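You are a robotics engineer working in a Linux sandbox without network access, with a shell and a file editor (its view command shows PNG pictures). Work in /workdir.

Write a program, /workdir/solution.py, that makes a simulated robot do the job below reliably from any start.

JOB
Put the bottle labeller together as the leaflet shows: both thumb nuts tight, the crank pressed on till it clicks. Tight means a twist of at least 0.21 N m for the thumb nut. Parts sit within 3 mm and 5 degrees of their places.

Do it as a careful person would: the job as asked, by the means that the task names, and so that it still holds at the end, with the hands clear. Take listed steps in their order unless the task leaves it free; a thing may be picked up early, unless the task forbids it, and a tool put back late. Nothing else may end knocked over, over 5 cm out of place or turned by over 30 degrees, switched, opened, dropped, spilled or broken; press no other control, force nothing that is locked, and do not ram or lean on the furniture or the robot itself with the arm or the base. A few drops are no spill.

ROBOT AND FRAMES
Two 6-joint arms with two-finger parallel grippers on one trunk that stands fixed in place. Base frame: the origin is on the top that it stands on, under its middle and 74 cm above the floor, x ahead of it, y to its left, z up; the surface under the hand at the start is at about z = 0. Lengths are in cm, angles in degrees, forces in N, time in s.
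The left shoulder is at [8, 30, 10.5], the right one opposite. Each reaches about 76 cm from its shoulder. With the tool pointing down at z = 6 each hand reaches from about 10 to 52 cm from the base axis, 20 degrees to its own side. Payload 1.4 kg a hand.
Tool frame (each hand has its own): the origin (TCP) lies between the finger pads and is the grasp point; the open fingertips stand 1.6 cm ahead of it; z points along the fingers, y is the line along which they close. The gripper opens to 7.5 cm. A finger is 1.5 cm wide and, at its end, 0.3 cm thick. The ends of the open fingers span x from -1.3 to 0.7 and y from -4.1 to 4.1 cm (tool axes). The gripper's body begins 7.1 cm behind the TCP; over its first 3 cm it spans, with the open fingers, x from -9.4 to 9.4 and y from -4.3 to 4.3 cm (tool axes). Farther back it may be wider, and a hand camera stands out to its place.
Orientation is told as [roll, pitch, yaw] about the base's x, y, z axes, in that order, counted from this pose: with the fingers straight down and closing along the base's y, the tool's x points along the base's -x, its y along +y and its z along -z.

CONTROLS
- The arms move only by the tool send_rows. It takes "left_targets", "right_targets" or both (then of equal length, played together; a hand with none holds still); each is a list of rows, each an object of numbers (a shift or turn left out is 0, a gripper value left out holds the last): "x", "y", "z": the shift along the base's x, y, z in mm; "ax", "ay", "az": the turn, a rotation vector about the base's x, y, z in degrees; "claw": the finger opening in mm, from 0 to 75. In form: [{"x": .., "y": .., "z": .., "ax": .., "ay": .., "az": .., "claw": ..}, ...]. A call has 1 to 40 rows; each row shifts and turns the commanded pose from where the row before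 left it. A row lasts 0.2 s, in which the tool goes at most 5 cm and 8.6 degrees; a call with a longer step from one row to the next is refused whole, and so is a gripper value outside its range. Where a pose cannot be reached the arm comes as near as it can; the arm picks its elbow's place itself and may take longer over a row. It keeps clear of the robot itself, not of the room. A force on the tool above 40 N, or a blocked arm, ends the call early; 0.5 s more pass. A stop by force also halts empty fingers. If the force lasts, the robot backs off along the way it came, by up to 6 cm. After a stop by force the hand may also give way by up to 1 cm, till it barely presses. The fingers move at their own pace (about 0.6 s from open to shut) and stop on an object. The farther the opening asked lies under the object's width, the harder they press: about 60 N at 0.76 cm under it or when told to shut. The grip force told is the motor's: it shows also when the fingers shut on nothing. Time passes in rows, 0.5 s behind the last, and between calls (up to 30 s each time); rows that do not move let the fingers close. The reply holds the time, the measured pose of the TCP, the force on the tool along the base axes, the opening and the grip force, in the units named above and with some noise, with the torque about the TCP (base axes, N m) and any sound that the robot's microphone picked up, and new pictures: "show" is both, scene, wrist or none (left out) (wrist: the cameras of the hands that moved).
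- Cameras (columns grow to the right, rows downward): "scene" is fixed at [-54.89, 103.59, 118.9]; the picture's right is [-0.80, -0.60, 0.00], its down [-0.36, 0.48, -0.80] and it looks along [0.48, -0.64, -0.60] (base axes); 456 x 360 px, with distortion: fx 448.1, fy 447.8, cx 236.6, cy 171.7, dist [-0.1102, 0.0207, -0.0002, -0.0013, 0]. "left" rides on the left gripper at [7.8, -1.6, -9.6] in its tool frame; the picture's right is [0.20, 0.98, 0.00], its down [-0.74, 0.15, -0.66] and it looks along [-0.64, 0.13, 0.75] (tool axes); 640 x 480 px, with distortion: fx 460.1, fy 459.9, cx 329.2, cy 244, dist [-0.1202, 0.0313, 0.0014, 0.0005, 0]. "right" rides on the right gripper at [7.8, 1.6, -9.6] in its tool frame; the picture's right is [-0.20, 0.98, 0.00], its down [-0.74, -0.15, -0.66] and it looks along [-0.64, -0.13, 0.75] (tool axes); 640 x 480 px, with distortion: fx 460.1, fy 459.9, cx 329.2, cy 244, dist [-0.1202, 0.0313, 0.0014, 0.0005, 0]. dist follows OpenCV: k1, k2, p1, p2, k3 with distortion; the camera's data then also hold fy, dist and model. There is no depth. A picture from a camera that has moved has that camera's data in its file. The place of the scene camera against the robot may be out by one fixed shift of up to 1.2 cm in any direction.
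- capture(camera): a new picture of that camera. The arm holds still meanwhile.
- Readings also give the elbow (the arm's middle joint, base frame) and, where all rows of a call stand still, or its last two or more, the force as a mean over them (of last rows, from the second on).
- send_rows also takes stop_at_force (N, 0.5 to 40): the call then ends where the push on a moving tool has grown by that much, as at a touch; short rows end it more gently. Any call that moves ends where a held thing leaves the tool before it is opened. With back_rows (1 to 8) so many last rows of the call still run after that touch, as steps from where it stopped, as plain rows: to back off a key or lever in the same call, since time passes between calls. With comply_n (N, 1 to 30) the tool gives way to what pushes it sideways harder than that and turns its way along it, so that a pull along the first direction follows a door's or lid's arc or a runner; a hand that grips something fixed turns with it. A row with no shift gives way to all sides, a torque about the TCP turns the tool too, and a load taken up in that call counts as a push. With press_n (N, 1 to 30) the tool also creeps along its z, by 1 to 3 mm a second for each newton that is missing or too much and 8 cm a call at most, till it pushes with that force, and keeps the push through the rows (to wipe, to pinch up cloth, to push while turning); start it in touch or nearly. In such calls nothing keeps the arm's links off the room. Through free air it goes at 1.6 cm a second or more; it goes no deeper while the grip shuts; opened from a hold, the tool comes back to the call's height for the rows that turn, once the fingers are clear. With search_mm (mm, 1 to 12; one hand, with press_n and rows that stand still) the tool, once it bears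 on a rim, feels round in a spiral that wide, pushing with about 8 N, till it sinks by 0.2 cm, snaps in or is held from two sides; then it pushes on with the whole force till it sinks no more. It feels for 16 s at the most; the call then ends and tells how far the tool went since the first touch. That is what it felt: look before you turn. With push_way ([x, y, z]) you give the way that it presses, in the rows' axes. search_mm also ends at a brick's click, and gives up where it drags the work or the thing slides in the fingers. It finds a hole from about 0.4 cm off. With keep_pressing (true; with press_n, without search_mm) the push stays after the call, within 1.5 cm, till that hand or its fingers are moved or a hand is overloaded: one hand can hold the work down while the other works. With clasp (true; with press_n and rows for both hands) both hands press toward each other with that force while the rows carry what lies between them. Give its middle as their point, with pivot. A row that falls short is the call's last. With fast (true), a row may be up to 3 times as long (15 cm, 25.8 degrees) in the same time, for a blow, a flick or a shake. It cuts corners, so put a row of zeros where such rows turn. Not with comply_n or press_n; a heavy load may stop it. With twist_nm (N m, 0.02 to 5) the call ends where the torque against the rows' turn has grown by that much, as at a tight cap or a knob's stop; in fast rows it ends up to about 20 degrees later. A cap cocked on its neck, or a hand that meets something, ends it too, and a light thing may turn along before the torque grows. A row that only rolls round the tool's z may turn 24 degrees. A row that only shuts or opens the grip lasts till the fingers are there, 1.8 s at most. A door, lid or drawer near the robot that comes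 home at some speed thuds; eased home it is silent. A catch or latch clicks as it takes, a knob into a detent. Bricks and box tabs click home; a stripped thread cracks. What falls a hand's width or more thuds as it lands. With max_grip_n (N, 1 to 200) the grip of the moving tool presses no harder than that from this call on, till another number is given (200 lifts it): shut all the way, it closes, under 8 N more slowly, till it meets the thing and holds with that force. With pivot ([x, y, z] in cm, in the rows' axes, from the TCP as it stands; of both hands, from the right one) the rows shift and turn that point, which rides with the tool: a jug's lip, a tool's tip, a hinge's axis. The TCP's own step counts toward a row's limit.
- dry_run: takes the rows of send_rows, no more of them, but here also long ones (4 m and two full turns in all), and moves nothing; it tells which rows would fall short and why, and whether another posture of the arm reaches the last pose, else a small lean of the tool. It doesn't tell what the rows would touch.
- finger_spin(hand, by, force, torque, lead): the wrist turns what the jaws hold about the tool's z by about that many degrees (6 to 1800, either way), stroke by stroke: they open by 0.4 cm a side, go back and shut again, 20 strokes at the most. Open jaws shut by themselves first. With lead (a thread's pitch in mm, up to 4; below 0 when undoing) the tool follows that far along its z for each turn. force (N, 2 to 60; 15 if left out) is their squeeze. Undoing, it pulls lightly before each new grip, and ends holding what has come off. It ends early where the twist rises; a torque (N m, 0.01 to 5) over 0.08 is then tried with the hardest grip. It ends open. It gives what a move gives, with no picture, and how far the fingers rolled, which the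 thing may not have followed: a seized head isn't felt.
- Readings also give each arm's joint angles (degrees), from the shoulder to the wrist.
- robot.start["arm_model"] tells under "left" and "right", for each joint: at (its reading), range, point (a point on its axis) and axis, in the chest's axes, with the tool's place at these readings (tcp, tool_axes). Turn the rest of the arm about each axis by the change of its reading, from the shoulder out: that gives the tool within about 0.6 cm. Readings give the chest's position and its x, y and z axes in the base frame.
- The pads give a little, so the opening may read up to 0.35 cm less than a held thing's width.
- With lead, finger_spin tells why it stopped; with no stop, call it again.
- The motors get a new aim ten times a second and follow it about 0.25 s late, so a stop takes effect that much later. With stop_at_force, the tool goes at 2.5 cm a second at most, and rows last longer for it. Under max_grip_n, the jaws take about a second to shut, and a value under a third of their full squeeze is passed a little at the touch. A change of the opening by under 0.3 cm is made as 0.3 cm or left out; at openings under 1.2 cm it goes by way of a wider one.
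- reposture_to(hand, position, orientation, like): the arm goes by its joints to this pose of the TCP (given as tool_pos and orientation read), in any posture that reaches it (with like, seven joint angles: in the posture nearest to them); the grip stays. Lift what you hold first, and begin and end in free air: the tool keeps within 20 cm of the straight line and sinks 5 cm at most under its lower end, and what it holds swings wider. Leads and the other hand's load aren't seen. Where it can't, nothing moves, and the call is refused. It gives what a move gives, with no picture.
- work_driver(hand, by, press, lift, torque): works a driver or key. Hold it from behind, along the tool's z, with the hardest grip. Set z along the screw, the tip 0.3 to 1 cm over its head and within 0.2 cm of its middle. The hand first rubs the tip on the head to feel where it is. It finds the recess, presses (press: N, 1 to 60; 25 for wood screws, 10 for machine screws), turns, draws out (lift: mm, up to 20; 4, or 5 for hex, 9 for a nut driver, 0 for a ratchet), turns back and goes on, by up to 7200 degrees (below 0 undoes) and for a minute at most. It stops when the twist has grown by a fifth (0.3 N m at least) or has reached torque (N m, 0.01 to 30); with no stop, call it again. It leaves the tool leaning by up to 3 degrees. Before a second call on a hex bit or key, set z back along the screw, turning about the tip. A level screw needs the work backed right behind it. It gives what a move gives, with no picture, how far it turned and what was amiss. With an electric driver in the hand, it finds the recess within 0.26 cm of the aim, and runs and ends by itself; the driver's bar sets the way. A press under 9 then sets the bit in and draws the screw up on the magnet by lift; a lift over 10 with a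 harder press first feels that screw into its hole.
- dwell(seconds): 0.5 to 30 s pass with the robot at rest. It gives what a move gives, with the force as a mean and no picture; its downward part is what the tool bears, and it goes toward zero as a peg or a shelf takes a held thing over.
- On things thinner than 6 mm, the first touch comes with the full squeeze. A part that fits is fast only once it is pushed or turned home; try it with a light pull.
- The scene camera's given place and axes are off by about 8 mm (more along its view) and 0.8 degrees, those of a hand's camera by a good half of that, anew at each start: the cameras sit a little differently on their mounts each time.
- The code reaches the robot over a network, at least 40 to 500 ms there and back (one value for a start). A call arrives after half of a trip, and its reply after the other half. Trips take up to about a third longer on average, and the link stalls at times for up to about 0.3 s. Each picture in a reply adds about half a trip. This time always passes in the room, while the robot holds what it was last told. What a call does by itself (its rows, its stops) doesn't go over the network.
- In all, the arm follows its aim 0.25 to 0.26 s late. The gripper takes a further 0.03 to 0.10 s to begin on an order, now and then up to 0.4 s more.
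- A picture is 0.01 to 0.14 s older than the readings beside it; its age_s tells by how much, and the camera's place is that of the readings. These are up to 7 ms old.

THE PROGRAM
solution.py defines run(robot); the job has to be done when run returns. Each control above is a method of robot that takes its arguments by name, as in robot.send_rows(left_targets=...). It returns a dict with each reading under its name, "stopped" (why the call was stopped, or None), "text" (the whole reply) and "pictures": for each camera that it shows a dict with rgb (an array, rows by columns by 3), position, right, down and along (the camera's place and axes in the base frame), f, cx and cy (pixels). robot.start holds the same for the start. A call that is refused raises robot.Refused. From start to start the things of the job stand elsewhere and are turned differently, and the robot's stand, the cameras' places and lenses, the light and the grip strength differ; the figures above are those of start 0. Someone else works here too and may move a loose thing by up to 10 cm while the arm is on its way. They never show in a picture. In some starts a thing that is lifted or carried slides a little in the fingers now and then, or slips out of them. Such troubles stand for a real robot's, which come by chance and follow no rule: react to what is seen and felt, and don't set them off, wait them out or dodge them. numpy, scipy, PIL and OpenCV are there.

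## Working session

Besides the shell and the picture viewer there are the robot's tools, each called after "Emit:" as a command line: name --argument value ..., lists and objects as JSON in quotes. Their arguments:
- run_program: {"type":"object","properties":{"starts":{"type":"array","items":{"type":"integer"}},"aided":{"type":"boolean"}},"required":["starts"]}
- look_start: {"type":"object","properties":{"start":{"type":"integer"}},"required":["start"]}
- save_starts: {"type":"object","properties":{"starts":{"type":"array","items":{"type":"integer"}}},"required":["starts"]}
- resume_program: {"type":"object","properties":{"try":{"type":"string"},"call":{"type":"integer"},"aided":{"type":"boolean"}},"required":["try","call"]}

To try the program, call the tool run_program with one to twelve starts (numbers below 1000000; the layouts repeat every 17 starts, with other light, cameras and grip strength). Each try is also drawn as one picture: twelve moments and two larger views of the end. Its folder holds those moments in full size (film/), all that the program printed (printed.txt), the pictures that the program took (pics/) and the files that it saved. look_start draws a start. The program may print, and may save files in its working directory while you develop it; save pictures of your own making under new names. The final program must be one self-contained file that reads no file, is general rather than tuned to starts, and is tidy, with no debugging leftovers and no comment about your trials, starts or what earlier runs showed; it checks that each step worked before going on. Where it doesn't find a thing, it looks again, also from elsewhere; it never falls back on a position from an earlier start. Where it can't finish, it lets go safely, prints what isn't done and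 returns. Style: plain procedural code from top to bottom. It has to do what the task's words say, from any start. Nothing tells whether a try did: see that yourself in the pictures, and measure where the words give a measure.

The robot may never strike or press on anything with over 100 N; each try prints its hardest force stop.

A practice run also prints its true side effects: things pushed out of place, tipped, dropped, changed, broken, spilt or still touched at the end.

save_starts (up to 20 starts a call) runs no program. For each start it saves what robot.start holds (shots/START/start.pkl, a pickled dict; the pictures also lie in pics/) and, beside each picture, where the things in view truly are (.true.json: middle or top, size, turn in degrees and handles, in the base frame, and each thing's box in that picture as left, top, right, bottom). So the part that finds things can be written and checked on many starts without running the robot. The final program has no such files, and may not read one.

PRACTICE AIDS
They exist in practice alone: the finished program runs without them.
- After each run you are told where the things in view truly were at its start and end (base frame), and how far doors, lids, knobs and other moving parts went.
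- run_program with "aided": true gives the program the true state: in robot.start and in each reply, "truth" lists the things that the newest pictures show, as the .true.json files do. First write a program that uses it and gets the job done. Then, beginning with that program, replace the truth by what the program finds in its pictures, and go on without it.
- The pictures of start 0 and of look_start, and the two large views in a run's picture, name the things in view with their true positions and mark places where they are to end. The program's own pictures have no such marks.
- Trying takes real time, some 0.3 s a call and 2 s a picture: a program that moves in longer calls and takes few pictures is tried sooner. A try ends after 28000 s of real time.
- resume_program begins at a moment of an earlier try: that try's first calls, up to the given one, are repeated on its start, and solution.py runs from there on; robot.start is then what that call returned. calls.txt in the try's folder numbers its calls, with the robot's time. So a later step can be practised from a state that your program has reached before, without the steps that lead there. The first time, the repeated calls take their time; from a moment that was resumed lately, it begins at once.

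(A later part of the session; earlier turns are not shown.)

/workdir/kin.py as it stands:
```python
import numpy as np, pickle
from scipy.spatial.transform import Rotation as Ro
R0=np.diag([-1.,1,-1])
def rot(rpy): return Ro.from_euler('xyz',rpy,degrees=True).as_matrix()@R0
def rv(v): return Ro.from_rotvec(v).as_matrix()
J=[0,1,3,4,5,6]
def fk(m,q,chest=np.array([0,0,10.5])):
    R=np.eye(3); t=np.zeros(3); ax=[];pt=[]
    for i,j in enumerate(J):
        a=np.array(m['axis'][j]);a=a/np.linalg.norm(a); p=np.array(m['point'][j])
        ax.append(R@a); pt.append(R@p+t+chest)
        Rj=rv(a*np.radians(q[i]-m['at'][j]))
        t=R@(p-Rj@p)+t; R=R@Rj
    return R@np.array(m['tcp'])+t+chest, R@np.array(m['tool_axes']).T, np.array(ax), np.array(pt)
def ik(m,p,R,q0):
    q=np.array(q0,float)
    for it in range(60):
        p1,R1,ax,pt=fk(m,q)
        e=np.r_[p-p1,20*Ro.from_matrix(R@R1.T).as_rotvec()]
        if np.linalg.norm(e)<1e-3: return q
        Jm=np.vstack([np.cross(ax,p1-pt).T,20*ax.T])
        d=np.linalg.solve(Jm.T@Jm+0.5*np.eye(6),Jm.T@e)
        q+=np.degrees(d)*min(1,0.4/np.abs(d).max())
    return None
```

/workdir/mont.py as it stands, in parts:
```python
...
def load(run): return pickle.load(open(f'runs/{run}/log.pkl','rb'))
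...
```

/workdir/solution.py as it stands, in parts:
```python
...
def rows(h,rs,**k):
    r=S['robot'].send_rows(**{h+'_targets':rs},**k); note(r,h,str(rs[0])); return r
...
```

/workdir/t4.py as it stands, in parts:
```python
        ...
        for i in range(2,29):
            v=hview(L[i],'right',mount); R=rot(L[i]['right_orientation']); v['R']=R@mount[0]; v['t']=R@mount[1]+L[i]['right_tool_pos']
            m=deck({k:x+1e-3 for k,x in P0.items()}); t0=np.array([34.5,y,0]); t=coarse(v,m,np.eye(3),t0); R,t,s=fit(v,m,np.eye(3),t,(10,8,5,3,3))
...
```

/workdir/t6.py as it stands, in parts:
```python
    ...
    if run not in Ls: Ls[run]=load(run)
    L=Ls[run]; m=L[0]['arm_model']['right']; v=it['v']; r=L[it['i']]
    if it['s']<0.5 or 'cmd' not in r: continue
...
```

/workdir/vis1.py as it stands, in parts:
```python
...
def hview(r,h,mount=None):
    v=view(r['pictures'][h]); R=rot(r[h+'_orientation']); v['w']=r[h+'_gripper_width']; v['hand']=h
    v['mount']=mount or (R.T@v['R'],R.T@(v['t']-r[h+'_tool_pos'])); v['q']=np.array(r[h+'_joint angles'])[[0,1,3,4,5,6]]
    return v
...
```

```bash
cd /workdir; df -h . | tail -1
cat > src/10_arm.py <<'E'
# ---------------------------------------------------------------- arms

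def turn(v):
    return cv2.Rodrigues(np.asarray(v, float))[0]


def turn_of(R):
    return Rotation.from_matrix(R).as_rotvec()


def about(axis, a):
    """Rotations about a coordinate axis, for one angle or an array of angles."""
    a = np.asarray(a, float)
    R = np.zeros(a.shape + (3, 3))
    i, j = (axis + 1) % 3, (axis + 2) % 3
    R[..., axis, axis] = 1
    R[..., i, i] = R[..., j, j] = np.cos(a)
    R[..., j, i] = np.sin(a)
    R[..., i, j] = -np.sin(a)
    return R


def frame(R=np.eye(3), t=(0, 0, 0)):
    R, t = np.asarray(R, float), np.asarray(t, float)
    T = np.zeros(np.broadcast_shapes(R.shape[:-2], t.shape[:-1]) + (4, 4))
    T[..., :3, :3], T[..., :3, 3], T[..., 3, 3] = R, t, 1
    return T


def shift(x=0.0, y=0.0, z=0.0):
    return frame(t=(x, y, z))


def apply(T, P):
    return P @ np.swapaxes(T[..., :3, :3], -1, -2) + (T[:3, 3] if T.ndim == 2 else T[..., None, :3, 3])


def nudged(T, x, pivot):
    """The frame T shifted by x[:3] and turned by x[3:] about the pivot."""
    R = turn(x[3:])
    return frame(R, pivot + x[:3] - R @ pivot) @ T


def unit(v):
    return v / (norm(v, axis=-1, keepdims=True) + 1e-12)


def set_up_arm(hand, start):
    model = start['arm_model'][hand]
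    at = np.radians(model['at'])
    point = np.array(model['point']) + start['chest position']
    tcp = np.array(model['tcp']) + start['chest position']
    axes = np.array(model['tool_axes'])
    upper, fore = point[3] - point[1], point[4] - point[3]
    wrist = point[6] + axes[2] * ((point[5] - point[6]) @ axes[2])
    ARM[hand] = dict(
        base=np.r_[point[0, :2], point[1, 2]], out=norm((point[1] - point[0])[:2]),
        upper=norm(upper), fore=norm(fore), drop=norm(wrist - point[4]),
        tool=axes @ (tcp - wrist), bend=at[1] + at[3] - np.arccos(fore[2] / norm(fore)),
        fix=np.zeros(18), mount=None)
    ARM[hand]['aim'] = joints(hand)


def forward(hand, q):
    """The tool's frame, and points and axes of the joints, for joint angles as they are read."""
    a = ARM[hand]
    q = np.asarray(q, float)
    spin = about(2, q[..., 0])
    out, side, up = spin[..., 0], spin[..., 1], spin[..., 2]

    def link(length, angle):
        return length * (np.sin(angle)[..., None] * out + np.cos(angle)[..., None] * up)

    shoulder = a['base'] + a['out'] * out
    elbow = shoulder + link(a['upper'], q[..., 1])
    knuckle = elbow + link(a['fore'], q[..., 1] + q[..., 2] - a['bend'])
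    pitch = q[..., 1] + q[..., 2] + q[..., 3]
    wrist = knuckle + link(a['drop'], pitch)
    R4 = spin @ about(1, pitch)
    R = R4 @ about(0, q[..., 4]) @ about(2, q[..., 5])
    points = np.stack([a['base'] + 0 * out, shoulder, elbow, knuckle, wrist, wrist], -2)
    axes = np.stack([up, side, side, side, R4[..., 0], R[..., 2]], -2)
    return frame(R, wrist + R @ a['tool']), points, axes


def inverse(hand, T):
    """Joint angles for a tool frame (or an array of them), and their margin to the limits in degrees."""
    a = ARM[hand]
    R = T[..., :3, :3]
    w = T[..., :3, 3] - R @ a['tool'] - a['base']
    q1 = np.arctan2(w[..., 1], w[..., 0])
    L = about(2, -q1) @ R
    q5 = -np.arcsin(np.clip(L[..., 1, 2], -1, 1))
    q6 = np.arctan2(L[..., 1, 0], L[..., 1, 1])
    pitch = np.arctan2(L[..., 0, 2], L[..., 2, 2]) % (2 * np.pi)
    r = np.hypot(w[..., 0], w[..., 1]) - a['out'] - a['drop'] * np.sin(pitch)
    z = w[..., 2] - a['drop'] * np.cos(pitch)
    c = (r * r + z * z - a['upper'] ** 2 - a['fore'] ** 2) / (2 * a['upper'] * a['fore'])
    e = np.arccos(np.clip(c, -1, 1))
    q2 = np.arctan2(r, z) - np.arctan2(a['fore'] * np.sin(e), a['upper'] + a['fore'] * np.cos(e))
    q = np.stack([q1, q2, e + a['bend'], pitch - q2 - e - a['bend'], q5, q6], -1)
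    margin = np.minimum(np.degrees(q) - JOINT_LOW, JOINT_HIGH - np.degrees(q)).min(-1)
    return q, np.where(np.abs(c) < 1, margin, -99.0)


def read_pose(hand, reply=None):
    reply = reply or STATE['reply']
    R = Rotation.from_euler('xyz', reply[hand + '_orientation'], degrees=True).as_matrix()
    return frame(R @ DOWN, reply[hand + '_tool_pos'])


def joints(hand, reply=None):
    return inverse(hand, read_pose(hand, reply))[0]


def opening(hand):
    return STATE['reply'][hand + '_gripper_width']


def base_fix(hand):
    return nudged(np.eye(4), ARM[hand]['fix'][6:12], MIDDLE)


def tool_fix(hand):
    return nudged(np.eye(4), ARM[hand]['fix'][12:], np.zeros(3))


def true_pose(hand, q=None):
    """Where the tool truly is, by the calibration, when the joints read q."""
    q = joints(hand) if q is None else q
    return base_fix(hand) @ forward(hand, q + ARM[hand]['fix'][:6])[0] @ tool_fix(hand)


def solve(hand, T):
    """Joint readings that put the tool truly at T, and their margin to the limits."""
    q, margin = inverse(hand, inv(base_fix(hand)) @ T @ inv(tool_fix(hand)))
    q = q - ARM[hand]['fix'][:6]
    room = np.minimum(np.degrees(q) - JOINT_LOW, JOINT_HIGH - np.degrees(q)).min(-1)
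    return q, np.where(margin > -99, room, -99.0)
E
cat > src/00_head.py <<'E'
"""Puts the bottle labeller together, in the order of its leaflet."""
import cv2
import numpy as np
from numpy.linalg import inv, norm
from scipy.spatial import ConvexHull
from scipy.spatial.transform import Rotation

DOWN = np.diag([-1.0, 1.0, -1.0])
MIDDLE = np.array([32.0, 0.0, 0.0])
JOINT_LOW = np.array([-140, -80, 32, -88, -84, -118])
JOINT_HIGH = np.array([140, 112, 165, 88, 84, 118])
ARM, STATE = {}, {}

E
cat src/00_head.py src/10_arm.py - > solution.py <<'E'
import pickle
def send(h,path,rest=0,**k):
    T=forward(h,np.array([ARM[h]['aim']]+list(path)))[0]; rows=[]
    for a,b in zip(T[:-1],T[1:]):
        rows.append(dict(zip(('x','y','z','ax','ay','az'),map(float,np.r_[(b-a)[:3,3]*10,np.degrees(turn_of(b[:3,:3]@a[:3,:3].T))]))))
    STATE['reply']=STATE['robot'].send_rows(**{h+'_targets':rows+[{}]*rest},**k); ARM[h]['aim']=np.array(path[-1])
def glide(h,q,rest=0):
    q0=ARM[h]['aim']; n=int(max(2,np.abs(np.degrees(q-q0)).max()/3.5+2)); s=np.arange(1,n+1)/n; s=s*s*(3-2*s)
    send(h,q0+s[:,None]*(q-q0),rest)
def run(robot):
    STATE['robot']=robot; STATE['reply']=robot.start; h='right'; set_up_arm(h,robot.start); set_up_arm('left',robot.start)
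    out=[]; rng=np.random.default_rng(0)
    glide(h,solve(h,frame(DOWN,(24,-45,15)))[0])
    for i in range(24):
        T=frame(about(2,rng.uniform(-.5,1))@about(1,rng.uniform(-.4,0))@DOWN,(rng.uniform(26,36),rng.uniform(-25,-10),14))
        q,m=solve(h,T)
        if m<3: continue
        glide(h,q); rec=[(ARM[h]['aim'].copy(),joints(h))]; mode=i%4
        for k in range(7):
            e=q-joints(h); aim=ARM[h]['aim']
            if mode==0: send(h,[aim+e])
            if mode==1: send(h,[aim+e*.7+np.radians(.1)*np.sign(e)*(np.abs(e)>np.radians(.06))])
            if mode==2:
                if k==0: send(h,[q+np.radians(a)*np.array([1,1,-1,1,1,1]) for a in(.9,.9,-.75,-.75,.6,.6,-.5,-.5,.4,.4,-.3,-.3,.2,.2,-.1,0)])
                else: send(h,[aim+e])
            if mode==3:
                send(h,[aim+e*.8+np.radians(a)*np.array([1,1,-1,1,1,1]) for a in(.5,-.4,.3,-.2,0)])
            rec.append((ARM[h]['aim'].copy(),joints(h)))
        for k in range(1,6):
            q2=solve(h,shift(z=-.4*k)@T)[0]; q1=solve(h,shift(z=-.4*(k-1))@T)[0]
            send(h,[ARM[h]['aim']+q2-q1]); rec.append((ARM[h]['aim'].copy(),joints(h)))
        out.append((mode,q,rec))
    pickle.dump((ARM,out),open('out.pkl','wb'))
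E
python3 -c "
from solution import *
for s in (0,1,7):
  st=pickle.load(open(f'shots/{s}/start.pkl','rb')); STATE['reply']=st
  for h in('left','right'):
    set_up_arm(h,st); print({k:np.round(v,3) for k,v in ARM[h].items() if k not in('mount','fix','aim')}); print(np.round(np.degrees(joints(h)),2),st[h+'_joint angles'],np.abs(forward(h,joints(h))[0]-read_pose(h)).max())
"
```

```text
/dev/vda        252G  1.6G   80G   2% /
{'base': array([ 5.99, 30.  , 10.49]), 'out': np.float64(2.0), 'upper': np.float64(26.402), 'fore': np.float64(25.224), 'drop': np.float64(7.402), 'tool': array([4.3990e+00, 1.0000e-03, 1.6624e+01]), 'bend': np.float64(0.24)}
[-0.43 25.3  75.98 79.42  0.31 -0.53] [0.4, 25.3, 0.0, 76.0, 79.4, 89.7, 0.5] 7.105427357601002e-15
{'base': array([  5.99, -30.  ,  10.49]), 'out': np.float64(1.999), 'upper': np.float64(26.402), 'fore': np.float64(25.221), 'drop': np.float64(7.399), 'tool': array([ 4.3970e+00, -3.0000e-03,  1.6629e+01]), 'bend': np.float64(0.24)}
[-48.95   3.87 101.86  73.95   0.55 -48.85] [-49.0, 3.9, 0.0, 101.8, 74.0, 90.5, -48.8] 7.105427357601002e-15
{'base': array([ 6. , 30. , 10.5]), 'out': np.float64(2.0), 'upper': np.float64(26.405), 'fore': np.float64(25.223), 'drop': np.float64(7.397), 'tool': array([4.394e+00, 7.000e-03, 1.663e+01]), 'bend': np.float64(0.24)}
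[-0.47 25.32 76.   79.78  0.31 -0.57] [0.4, 25.3, 0.0, 76.0, 79.8, 89.7, 0.5] 3.552713678800501e-15
{'base': array([  6. , -30. ,  10.5]), 'out': np.float64(2.0), 'upper': np.float64(26.402), 'fore': np.float64(25.221), 'drop': np.float64(7.403), 'tool': array([4.3980e+00, 3.0000e-03, 1.6627e+01]), 'bend': np.float64(0.24)}
[-61.67  20.87  80.06  78.12  -0.28 -61.26] [-61.7, 20.9, 0.0, 80.1, 78.2, 89.7, -61.3] 1.0658141036401503e-14
{'base': array([ 6.02, 30.  , 10.49]), 'out': np.float64(2.0), 'upper': np.float64(26.401), 'fore': np.float64(25.227), 'drop': np.float64(7.391), 'tool': array([4.3970e+00, 6.0000e-03, 1.6636e+01]), 'bend': np.float64(0.24)}
[-0.46 25.24 75.94 79.51  0.41 -0.46] [0.4, 25.3, 0.0, 75.9, 79.6, 89.6, 0.5] 1.4210854715202004e-14
{'base': array([  6.02, -30.  ,  10.49]), 'out': np.float64(1.997), 'upper': np.float64(26.405), 'fore': np.float64(25.216), 'drop': np.float64(7.404), 'tool': array([ 4.4060e+00, -2.0000e-03,  1.6628e+01]), 'bend': np.float64(0.24)}
[-57.45   1.92 103.74  74.     0.58 -57.36] [-57.4, 1.9, 0.0, 103.8, 74.0, 90.6, -57.3] 1.4210854715202004e-14
```

Emit:
run_program --starts '[3]'

```text
start 3: the program ran to its end; ended at 456 s after 313 calls; force stops 0; side effects: none; picture: runs/006_start3/film.png
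truly, at the start (base frame, cm): reel plate middle [41.7, 27.8, 1.9], turned -16.0 degrees; label reel middle [24.7, 18.4, 3.1], turned -169.0 degrees; reel cover middle [43.3, 6.1, 1.9], turned 90.0 degrees; guide roller middle [34.1, -28.9, 2.5], turned 111.0 degrees; guide roller middle [46.2, -54.9, 3.3], turned 179.0 degrees; press roller middle [37.9, -54.8, 3.3], turned -126.0 degrees; bridge bar middle [25.5, -42.0, 2.0], turned -90.0 degrees; peel plate middle [42.0, -53.0, 3.6], turned -90.0 degrees; winding spool middle [49.0, -38.2, 3.2], turned 39.0 degrees; thumb nut middle [27.8, 3.0, 1.5], turned -72.0 degrees; thumb nut middle [22.7, 4.4, 1.5], turned 86.0 degrees; crank middle [32.3, -40.1, 1.8], turned -179.0 degrees; parts board middle [34.5, -44.0, 1.1], turned -90.0 degrees; parts board middle [34.0, 14.2, 0.4], turned -87.0 degrees; leaflet middle [59.6, -4.7, 13.3], turned -91.0 degrees; labeller deck middle [34.5, -15.0, 4.8], turned -90.0 degrees
truly, at the end (base frame, cm): reel plate middle [41.7, 27.8, 1.9], turned -16.0 degrees; label reel middle [24.7, 18.4, 3.1], turned -169.0 degrees; reel cover middle [43.3, 6.1, 1.9], turned 90.0 degrees; guide roller middle [34.1, -28.9, 2.5], turned 111.0 degrees; press roller middle [37.9, -54.8, 3.3], turned -126.0 degrees; bridge bar middle [25.5, -42.0, 2.0], turned -90.0 degrees; winding spool middle [49.0, -38.2, 3.2], turned 39.0 degrees; thumb nut middle [27.8, 3.0, 1.5], turned -72.0 degrees; thumb nut middle [22.7, 4.4, 1.5], turned 86.0 degrees; crank middle [32.3, -40.1, 1.8], turned -179.0 degrees; labeller deck middle [34.5, -15.0, 4.8], turned -90.0 degrees; parts board middle [34.0, 14.2, 0.4], turned -87.0 degrees; leaflet middle [59.6, -4.7, 13.3], turned -91.0 degrees; parts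 board middle [34.5, -44.0, 1.1], turned -90.0 degrees
```

```bash
cd /workdir; ls; ls runs; cat src/00_head.py; cat src/10_arm.py
```

```text
ba.pkl
explore_head.py
kin.py
mont.py
pics
plan_views.py
runs
shots
show_truth.py
solution.py
src
start0
t1.py
t2.py
t3.py
t4.py
t5.py
t6.py
views.txt
vis0.py
vis1.py
002_start1
003_start0
004_start0
005_start0
005_start15
005_start5
005_start9
006_start3
"""Puts the bottle labeller together, in the order of its leaflet."""
import cv2
import numpy as np
from numpy.linalg import inv, norm
from scipy.spatial import ConvexHull
from scipy.spatial.transform import Rotation

DOWN = np.diag([-1.0, 1.0, -1.0])
MIDDLE = np.array([32.0, 0.0, 0.0])
JOINT_LOW = np.array([-140, -80, 32, -88, -84, -118])
JOINT_HIGH = np.array([140, 112, 165, 88, 84, 118])
ARM, STATE = {}, {}

# ---------------------------------------------------------------- arms

def turn(v):
    return cv2.Rodrigues(np.asarray(v, float))[0]


def turn_of(R):
    return Rotation.from_matrix(R).as_rotvec()


def about(axis, a):
    """Rotations about a coordinate axis, for one angle or an array of angles."""
    a = np.asarray(a, float)
    R = np.zeros(a.shape + (3, 3))
    i, j = (axis + 1) % 3, (axis + 2) % 3
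    R[..., axis, axis] = 1
    R[..., i, i] = R[..., j, j] = np.cos(a)
    R[..., j, i] = np.sin(a)
    R[..., i, j] = -np.sin(a)
    return R


def frame(R=np.eye(3), t=(0, 0, 0)):
    R, t = np.asarray(R, float), np.asarray(t, float)
    T = np.zeros(np.broadcast_shapes(R.shape[:-2], t.shape[:-1]) + (4, 4))
    T[..., :3, :3], T[..., :3, 3], T[..., 3, 3] = R, t, 1
    return T


def shift(x=0.0, y=0.0, z=0.0):
    return frame(t=(x, y, z))


def apply(T, P):
    return P @ np.swapaxes(T[..., :3, :3], -1, -2) + (T[:3, 3] if T.ndim == 2 else T[..., None, :3, 3])


def nudged(T, x, pivot):
    """The frame T shifted by x[:3] and turned by x[3:] about the pivot."""
    R = turn(x[3:])
    return frame(R, pivot + x[:3] - R @ pivot) @ T


def unit(v):
    return v / (norm(v, axis=-1, keepdims=True) + 1e-12)


def set_up_arm(hand, start):
    model = start['arm_model'][hand]
    at = np.radians(model['at'])
    point = np.array(model['point']) + start['chest position']
    tcp = np.array(model['tcp']) + start['chest position']
    axes = np.array(model['tool_axes'])
    upper, fore = point[3] - point[1], point[4] - point[3]
    wrist = point[6] + axes[2] * ((point[5] - point[6]) @ axes[2])
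    ARM[hand] = dict(
        base=np.r_[point[0, :2], point[1, 2]], out=norm((point[1] - point[0])[:2]),
        upper=norm(upper), fore=norm(fore), drop=norm(wrist - point[4]),
        tool=axes @ (tcp - wrist), bend=at[1] + at[3] - np.arccos(fore[2] / norm(fore)),
        fix=np.zeros(18), mount=None)
    ARM[hand]['aim'] = joints(hand)


def forward(hand, q):
    """The tool's frame, and points and axes of the joints, for joint angles as they are read."""
    a = ARM[hand]
    q = np.asarray(q, float)
    spin = about(2, q[..., 0])
    out, side, up = spin[..., 0], spin[..., 1], spin[..., 2]

    def link(length, angle):
        return length * (np.sin(angle)[..., None] * out + np.cos(angle)[..., None] * up)

    shoulder = a['base'] + a['out'] * out
    elbow = shoulder + link(a['upper'], q[..., 1])
    knuckle = elbow + link(a['fore'], q[..., 1] + q[..., 2] - a['bend'])
    pitch = q[..., 1] + q[..., 2] + q[..., 3]
    wrist = knuckle + link(a['drop'], pitch)
    R4 = spin @ about(1, pitch)
    R = R4 @ about(0, q[..., 4]) @ about(2, q[..., 5])
    points = np.stack([a['base'] + 0 * out, shoulder, elbow, knuckle, wrist, wrist], -2)
    axes = np.stack([up, side, side, side, R4[..., 0], R[..., 2]], -2)
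    return frame(R, wrist + R @ a['tool']), points, axes


def inverse(hand, T):
    """Joint angles for a tool frame (or an array of them), and their margin to the limits in degrees."""
    a = ARM[hand]
    R = T[..., :3, :3]
    w = T[..., :3, 3] - R @ a['tool'] - a['base']
    q1 = np.arctan2(w[..., 1], w[..., 0])
    L = about(2, -q1) @ R
    q5 = -np.arcsin(np.clip(L[..., 1, 2], -1, 1))
    q6 = np.arctan2(L[..., 1, 0], L[..., 1, 1])
    pitch = np.arctan2(L[..., 0, 2], L[..., 2, 2]) % (2 * np.pi)
    r = np.hypot(w[..., 0], w[..., 1]) - a['out'] - a['drop'] * np.sin(pitch)
    z = w[..., 2] - a['drop'] * np.cos(pitch)
    c = (r * r + z * z - a['upper'] ** 2 - a['fore'] ** 2) / (2 * a['upper'] * a['fore'])
    e = np.arccos(np.clip(c, -1, 1))
    q2 = np.arctan2(r, z) - np.arctan2(a['fore'] * np.sin(e), a['upper'] + a['fore'] * np.cos(e))
    q = np.stack([q1, q2, e + a['bend'], pitch - q2 - e - a['bend'], q5, q6], -1)
    margin = np.minimum(np.degrees(q) - JOINT_LOW, JOINT_HIGH - np.degrees(q)).min(-1)
    return q, np.where(np.abs(c) < 1, margin, -99.0)


def read_pose(hand, reply=None):
    reply = reply or STATE['reply']
    R = Rotation.from_euler('xyz', reply[hand + '_orientation'], degrees=True).as_matrix()
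    return frame(R @ DOWN, reply[hand + '_tool_pos'])


def joints(hand, reply=None):
    return inverse(hand, read_pose(hand, reply))[0]


def opening(hand):
    return STATE['reply'][hand + '_gripper_width']


def base_fix(hand):
    return nudged(np.eye(4), ARM[hand]['fix'][6:12], MIDDLE)


def tool_fix(hand):
    return nudged(np.eye(4), ARM[hand]['fix'][12:], np.zeros(3))


def true_pose(hand, q=None):
    """Where the tool truly is, by the calibration, when the joints read q."""
    q = joints(hand) if q is None else q
    return base_fix(hand) @ forward(hand, q + ARM[hand]['fix'][:6])[0] @ tool_fix(hand)


def solve(hand, T):
    """Joint readings that put the tool truly at T, and their margin to the limits."""
    q, margin = inverse(hand, inv(base_fix(hand)) @ T @ inv(tool_fix(hand)))
    q = q - ARM[hand]['fix'][:6]
    room = np.minimum(np.degrees(q) - JOINT_LOW, JOINT_HIGH - np.degrees(q)).min(-1)
    return q, np.where(margin > -99, room, -99.0)
```

```bash
cd /workdir; tail -n 110 solution.py; cat vis0.py; cat vis1.py
```

```text
def forward(hand, q):
    """The tool's frame, and points and axes of the joints, for joint angles as they are read."""
    a = ARM[hand]
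    q = np.asarray(q, float)
    spin = about(2, q[..., 0])
    out, side, up = spin[..., 0], spin[..., 1], spin[..., 2]

    def link(length, angle):
        return length * (np.sin(angle)[..., None] * out + np.cos(angle)[..., None] * up)

    shoulder = a['base'] + a['out'] * out
    elbow = shoulder + link(a['upper'], q[..., 1])
    knuckle = elbow + link(a['fore'], q[..., 1] + q[..., 2] - a['bend'])
    pitch = q[..., 1] + q[..., 2] + q[..., 3]
    wrist = knuckle + link(a['drop'], pitch)
    R4 = spin @ about(1, pitch)
    R = R4 @ about(0, q[..., 4]) @ about(2, q[..., 5])
    points = np.stack([a['base'] + 0 * out, shoulder, elbow, knuckle, wrist, wrist], -2)
    axes = np.stack([up, side, side, side, R4[..., 0], R[..., 2]], -2)
    return frame(R, wrist + R @ a['tool']), points, axes


def inverse(hand, T):
    """Joint angles for a tool frame (or an array of them), and their margin to the limits in degrees."""
    a = ARM[hand]
    R = T[..., :3, :3]
    w = T[..., :3, 3] - R @ a['tool'] - a['base']
    q1 = np.arctan2(w[..., 1], w[..., 0])
    L = about(2, -q1) @ R
    q5 = -np.arcsin(np.clip(L[..., 1, 2], -1, 1))
    q6 = np.arctan2(L[..., 1, 0], L[..., 1, 1])
    pitch = np.arctan2(L[..., 0, 2], L[..., 2, 2]) % (2 * np.pi)
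    r = np.hypot(w[..., 0], w[..., 1]) - a['out'] - a['drop'] * np.sin(pitch)
    z = w[..., 2] - a['drop'] * np.cos(pitch)
    c = (r * r + z * z - a['upper'] ** 2 - a['fore'] ** 2) / (2 * a['upper'] * a['fore'])
    e = np.arccos(np.clip(c, -1, 1))
    q2 = np.arctan2(r, z) - np.arctan2(a['fore'] * np.sin(e), a['upper'] + a['fore'] * np.cos(e))
    q = np.stack([q1, q2, e + a['bend'], pitch - q2 - e - a['bend'], q5, q6], -1)
    margin = np.minimum(np.degrees(q) - JOINT_LOW, JOINT_HIGH - np.degrees(q)).min(-1)
    return q, np.where(np.abs(c) < 1, margin, -99.0)


def read_pose(hand, reply=None):
    reply = reply or STATE['reply']
    R = Rotation.from_euler('xyz', reply[hand + '_orientation'], degrees=True).as_matrix()
    return frame(R @ DOWN, reply[hand + '_tool_pos'])


def joints(hand, reply=None):
    return inverse(hand, read_pose(hand, reply))[0]


def opening(hand):
    return STATE['reply'][hand + '_gripper_width']


def base_fix(hand):
    return nudged(np.eye(4), ARM[hand]['fix'][6:12], MIDDLE)


def tool_fix(hand):
    return nudged(np.eye(4), ARM[hand]['fix'][12:], np.zeros(3))


def true_pose(hand, q=None):
    """Where the tool truly is, by the calibration, when the joints read q."""
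    q = joints(hand) if q is None else q
    return base_fix(hand) @ forward(hand, q + ARM[hand]['fix'][:6])[0] @ tool_fix(hand)


def solve(hand, T):
    """Joint readings that put the tool truly at T, and their margin to the limits."""
    q, margin = inverse(hand, inv(base_fix(hand)) @ T @ inv(tool_fix(hand)))
    q = q - ARM[hand]['fix'][:6]
    room = np.minimum(np.degrees(q) - JOINT_LOW, JOINT_HIGH - np.degrees(q)).min(-1)
    return q, np.where(margin > -99, room, -99.0)
import pickle
def send(h,path,rest=0,**k):
    T=forward(h,np.array([ARM[h]['aim']]+list(path)))[0]; rows=[]
    for a,b in zip(T[:-1],T[1:]):
        rows.append(dict(zip(('x','y','z','ax','ay','az'),map(float,np.r_[(b-a)[:3,3]*10,np.degrees(turn_of(b[:3,:3]@a[:3,:3].T))]))))
    STATE['reply']=STATE['robot'].send_rows(**{h+'_targets':rows+[{}]*rest},**k); ARM[h]['aim']=np.array(path[-1])
def glide(h,q,rest=0):
    q0=ARM[h]['aim']; n=int(max(2,np.abs(np.degrees(q-q0)).max()/3.5+2)); s=np.arange(1,n+1)/n; s=s*s*(3-2*s)
    send(h,q0+s[:,None]*(q-q0),rest)
def run(robot):
    STATE['robot']=robot; STATE['reply']=robot.start; h='right'; set_up_arm(h,robot.start); set_up_arm('left',robot.start)
    out=[]; rng=np.random.default_rng(0)
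    glide(h,solve(h,frame(DOWN,(24,-45,15)))[0])
    for i in range(24):
        T=frame(about(2,rng.uniform(-.5,1))@about(1,rng.uniform(-.4,0))@DOWN,(rng.uniform(26,36),rng.uniform(-25,-10),14))
        q,m=solve(h,T)
        if m<3: continue
        glide(h,q); rec=[(ARM[h]['aim'].copy(),joints(h))]; mode=i%4
        for k in range(7):
            e=q-joints(h); aim=ARM[h]['aim']
            if mode==0: send(h,[aim+e])
            if mode==1: send(h,[aim+e*.7+np.radians(.1)*np.sign(e)*(np.abs(e)>np.radians(.06))])
            if mode==2:
                if k==0: send(h,[q+np.radians(a)*np.array([1,1,-1,1,1,1]) for a in(.9,.9,-.75,-.75,.6,.6,-.5,-.5,.4,.4,-.3,-.3,.2,.2,-.1,0)])
                else: send(h,[aim+e])
            if mode==3:
                send(h,[aim+e*.8+np.radians(a)*np.array([1,1,-1,1,1,1]) for a in(.5,-.4,.3,-.2,0)])
            rec.append((ARM[h]['aim'].copy(),joints(h)))
        for k in range(1,6):
            q2=solve(h,shift(z=-.4*k)@T)[0]; q1=solve(h,shift(z=-.4*(k-1))@T)[0]
            send(h,[ARM[h]['aim']+q2-q1]); rec.append((ARM[h]['aim'].copy(),joints(h)))
        out.append((mode,q,rec))
    pickle.dump((ARM,out),open('out.pkl','wb'))
import numpy as np, cv2
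from scipy.spatial.transform import Rotation as Ro
def rv(v): return cv2.Rodrigues(np.asarray(v,float))[0]
W,H=700,530
def view(p):
    K=np.array([[p['f'],0,p['cx']],[0,p.get('fy',p['f']),p['cy']],[0,0,1]])
    N=np.array([[p['f'],0,p['cx']+30],[0,p['f'],p['cy']+25],[0,0,1]])
    mx,my=cv2.initUndistortRectifyMap(K,np.array(p['dist']),None,N,(W,H),cv2.CV_32FC1)
    rgb=cv2.remap(p['rgb'],mx,my,cv2.INTER_CUBIC,borderMode=cv2.BORDER_REPLICATE)
    ok=(mx>2)&(my>2)&(mx<637)&(my<477)
    l=np.log(cv2.GaussianBlur(rgb.astype(np.float32),(0,0),0.8)+20)
    ft=np.dstack([l.mean(2),1.5*(l[...,0]-l[...,1]),1.5*((l[...,0]+l[...,1])/2-l[...,2])])
    R=np.array([p['right'],p['down'],p['along']]).T
    u,_,vt=np.linalg.svd(R)
    return dict(rgb=rgb,ok=ok,ft=ft,f=p['f'],c=N[:2,2],R=u@vt,t=np.array(p['position'],float))
def proj(v,P):
    c=(P-v['t'])@v['R']; return v['f']*c[...,:2]/np.maximum(c[...,2:],0.5)+v['c']
def edges(m,eye,ds=0.25):
    P=[];T=[];I=[]
    def line(a,b,i):
        n=max(2,int(np.linalg.norm(b-a)/ds)); s=(np.arange(n)+.5)/n
        P.append(a+s[:,None]*(b-a)); T.append(np.tile((b-a)/np.linalg.norm(b-a),(n,1))); I.append(np.full(n,i))
    def ring(x,y,r,z,i):
        n=max(12,int(2*np.pi*r/ds)); a=np.arange(n)*2*np.pi/n
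        P.append(np.c_[x+r*np.cos(a),y+r*np.sin(a),np.full(n,z)]); T.append(np.c_[-np.sin(a),np.cos(a),np.zeros(n)]); I.append(np.full(n,i))
    for x,y,r,z0,z1 in m.get('cyl',[]):
        ring(x,y,r,z0,0); ring(x,y,r,z1,0)
        d=np.hypot(eye[0]-x,eye[1]-y)
        if d>r:
            for s in(-1,1):
                a=np.arctan2(eye[1]-y,eye[0]-x)+s*np.arccos(r/d); q=np.array([x+r*np.cos(a),y+r*np.sin(a)])
                line(np.r_[q,z0],np.r_[q,z1],1)
    for x0,x1,y0,y1,z0,z1 in m.get('box',[]):
        for a in(y0,y1):
            for b in(z0,z1): line(np.array([x0,a,b]),np.array([x1,a,b]),2)
        for a in(x0,x1):
            for b in(z0,z1): line(np.array([a,y0,b]),np.array([a,y1,b]),2)
            for b in(y0,y1): line(np.array([a,b,z0]),np.array([a,b,z1]),2)
    for x,y,r,z in m.get('hole',[]): ring(x,y,r,z,3)
    for x0,x1,y0,y1,z in m.get('slot',[]):
        for a in(y0,y1): line(np.array([x0,a,z]),np.array([x1,a,z]),3)
        for a in(x0,x1): line(np.array([a,y0,z]),np.array([a,y1,z]),3)
    P=np.vstack(P);T=np.vstack(T);I=np.concatenate(I)
    return P,T,I
def hidden(m,P,eye,e=0.012):
    D=eye-P+1e-9; out=np.zeros(len(P),bool)
    for x,y,r,z0,z1 in m.get('cyl',[]):
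        p=P[:,:2]-(x,y); a=(D[:,:2]**2).sum(1); b=(p*D[:,:2]).sum(1)/a; q=b*b-((p*p).sum(1)-(r-e)**2)/a
        s=np.sqrt(np.maximum(q,0)); ta=(z0+e-P[:,2])/D[:,2]; tb=(z1-e-P[:,2])/D[:,2]
        out|=(q>0)&(np.maximum(np.maximum(-b-s,np.minimum(ta,tb)),0)<np.minimum(np.minimum(-b+s,np.maximum(ta,tb)),1))
    for bx in m.get('box',[]):
        ta=(np.array(bx[0::2])+e-P)/D; tb=(np.array(bx[1::2])-e-P)/D
        out|=np.maximum(np.minimum(ta,tb).max(1),0)<np.minimum(np.maximum(ta,tb).min(1),1)
    return out
def outline(v,m,R,t,ds=0.25):
    eye=(v['t']-t)@R; P,T,I=edges(m,eye,ds); k=~hidden(m,P,eye)
    P=P[k]@R.T+t; T=T[k]@R.T; u=proj(v,P); d=proj(v,P+0.01*T)-u
    n=np.c_[-d[:,1],d[:,0]]/(np.linalg.norm(d,axis=1)[:,None]+1e-9)
    ui=np.round(u).astype(int); ok=(ui[:,0]>=0)&(ui[:,0]<W)&(ui[:,1]>=0)&(ui[:,1]<H)&(((P-v['t'])@v['R'])[:,2]>2)
    ok[ok]=v['ok'][ui[ok,1],ui[ok,0]]
    return P[ok],u[ok],n[ok],np.nonzero(k)[0][ok]
def match(v,u,n,reach,soft=0.04):
    L=int(np.ceil(reach))+2; s=np.arange(-L,L+1,dtype=np.float32); pr=0
    for o in(-1.2,0,1.2):
        q=(u[:,None]+s[None,:,None]*n[:,None]+o*np.c_[n[:,1],-n[:,0]][:,None]).astype(np.float32)
        pr=pr+cv2.remap(v['ft'],q[...,0],q[...,1],cv2.INTER_LINEAR,borderMode=cv2.BORDER_REPLICATE)/3
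    g=np.linalg.norm(pr[:,2:]-pr[:,:-2],axis=2)/2; s=s[2:-2]
    a,b,c=g[:,:-2],g[:,1:-1],g[:,2:]
    sc=np.where((b>=a)&(b>c),b/(b+soft)*np.exp(-0.5*(s/(0.7*reach))**2),0)
    j=sc.argmax(1); i=np.arange(len(u)); a,b,c=a[i,j],b[i,j],c[i,j]
    return s[j]+np.clip(0.5*(a-c)/(a-2*b+c-1e-9),-.5,.5), np.where(sc[i,j]>0,b*b/(b*b+0.02**2),0)
def jac(v,P,n,about):
    c=(P-v['t'])@v['R']
    g=v['f']/c[:,2:]*np.c_[n,-(n*c[:,:2]).sum(1)/c[:,2]]@v['R'].T
    return np.c_[g,np.cross(P-about,g)]
def fit(v,m,R,t,reaches=(12,8,5,3,2,2),ds=0.25,prior=(1,0.05)):
    for re in reaches:
        P,u,n,_=outline(v,m,R,t,ds); d,w=match(v,u,n,re); about=P.mean(0); Jm=jac(v,P,n,about); x=np.zeros(6)
        for it in range(6):
            r=d-Jm@x; ww=w/(1+(r/(0.3*re))**2)**2
            x=np.linalg.solve(Jm.T@(Jm*ww[:,None])+np.diag(np.repeat(1/np.array(prior)**2,3)),Jm.T@(ww*d))
        dR=rv(x[3:]); R=dR@R; t=dR@(t-about)+about+x[:3]
    return R,t,float((w*np.exp(-0.5*(d-Jm@x)**2)).mean())
def draw(v,items,s=1):
    im=cv2.resize(v['rgb'],None,fx=s,fy=s,interpolation=cv2.INTER_CUBIC)
    for m,R,t in items:
        _,u,_,_=outline(v,m,R,t,0.12)
        for a in (u+.5)*s-.5: im[min(int(round(a[1])),im.shape[0]-1),min(int(round(a[0])),im.shape[1]-1)]=(255,0,255)
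    return im
from vis0 import *
import vis0
from scipy.spatial import ConvexHull
from kin import rot
FRONT=np.array([(0.68,0.29,1.56),(0.68,0.78,-1.1),(0.68,2.42,-5.05)])
BACK=np.array([(0.55,0,1.6),(-0.25,0,1.58),(-0.5,0,1.42),(-1.45,0,0.48),(-3.0,0.06,-1.28),(-4.65,0.2,-3.08)])
def hull(pts):
    return np.unique(np.round(ConvexHull(pts).equations,5),axis=0)
TIP=hull([(0.68,0,1.6),(0.68,.29,1.6),(-.3,0,1.6),(-.3,.29,1.6),(0.68,0,-1.1),(0.68,.78,-1.1),(-2.9,0,-1.1),(-2.9,.78,-1.1)])
ROOT=hull([(0.68,0,-1.1),(0.68,.78,-1.1),(-2.9,0,-1.1),(-2.9,.78,-1.1),(0.68,2.65,-5.5),(-6.8,2.65,-5.5),(0.68,2.65,-7.2),(-8.2,2.65,-7.2),(0.68,.3,-7.2),(-8.2,.3,-7.2)])
BODY=hull([(x,y,z) for x in(-9.4,1.0) for y in(-6,6) for z in(-6.3,-10)])
def behind(eq,P,eye,grow):
    a=P@eq[:,:3].T+eq[:,3]-grow; b=(eye-P)@eq[:,:3].T+1e-9; s=-a/b
    return np.maximum(np.where(b<0,s,0).max(1),0)<np.minimum(np.where(b>0,s,1).min(1),1)
def finger_hidden(v,P,grow=0.08):
    Rc,tc=v['mount']; Q=((P-v['t'])@v['R'])@Rc.T+tc; out=behind(BODY,Q,tc,grow)
    for s in(-1,1):
        m=np.array([1,s,1]); o=np.array([0,v['w']/2,0])
        out|=behind(TIP,Q*m-o,tc*m-o,grow)|behind(ROOT,Q*m-o,tc*m-o,grow)
    return out
def hview(r,h,mount=None):
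    v=view(r['pictures'][h]); R=rot(r[h+'_orientation']); v['w']=r[h+'_gripper_width']; v['hand']=h
    v['mount']=mount or (R.T@v['R'],R.T@(v['t']-r[h+'_tool_pos'])); v['q']=np.array(r[h+'_joint angles'])[[0,1,3,4,5,6]]
    return v
def finger_pts(w):
    P=[];T=[]
    for s in(-1,1):
        for pl in(FRONT,BACK):
            pl=(pl+(0,w/2,0))*(1,s,1)
            for a,b in zip(pl[:-1],pl[1:]):
                n=max(2,int(np.linalg.norm(b-a)/0.1)); P.append(a+(np.arange(n)[:,None]+.5)/n*(b-a)); T.append(np.tile(b-a,(n,1)))
    return np.vstack(P),np.vstack(T)
def fit_mount(vs):
    R0,t0=vs[0]['mount']; R,t=R0,t0
    for re in(40,30,20,12,8,5,3,2,2):
        Js=[];ds=[];ws=[]
        for v in vs:
            c=dict(v,R=R,t=t); P,T=finger_pts(v['w']); u=proj(c,P); d=proj(c,P+.01*T)-u
            n=np.c_[-d[:,1],d[:,0]]/np.linalg.norm(d,axis=1)[:,None]
            k=(u[:,0]>40)&(u[:,0]<W-40)&(u[:,1]<H-40)
            d,w=match(c,u[k],n[k],re,0.25); Js.append(-jac(c,P[k],n[k],t)); ds.append(d); ws.append(w)
        Jm=np.vstack(Js);d=np.concatenate(ds);w=np.concatenate(ws)/len(vs)/10; x=np.zeros(6)
        e=np.r_[t-t0,Ro.from_matrix(R@R0.T).as_rotvec()]; Lm=np.diag(np.repeat(1/np.array([0.5,0.005])**2,3))
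        for it in range(8):
            ww=w/(1+((d-Jm@x)/(0.3*re))**2)**2/(0.25*re)**2
            x=np.linalg.solve(Jm.T@(Jm*ww[:,None])+Lm,Jm.T@(ww*d)-Lm@e)
        R=rv(x[3:])@R; t=t+x[:3]
    r=d-Jm@x
    return (R,t),np.mean(np.abs(r)<1),np.median(np.abs(r))
_old=vis0.outline
def outline(v,m,R,t,ds=0.25):
    P,u,n,i=_old(v,m,R,t,ds); k=~finger_hidden(v,P); return P[k],u[k],n[k],i[k]
vis0.outline=outline
```

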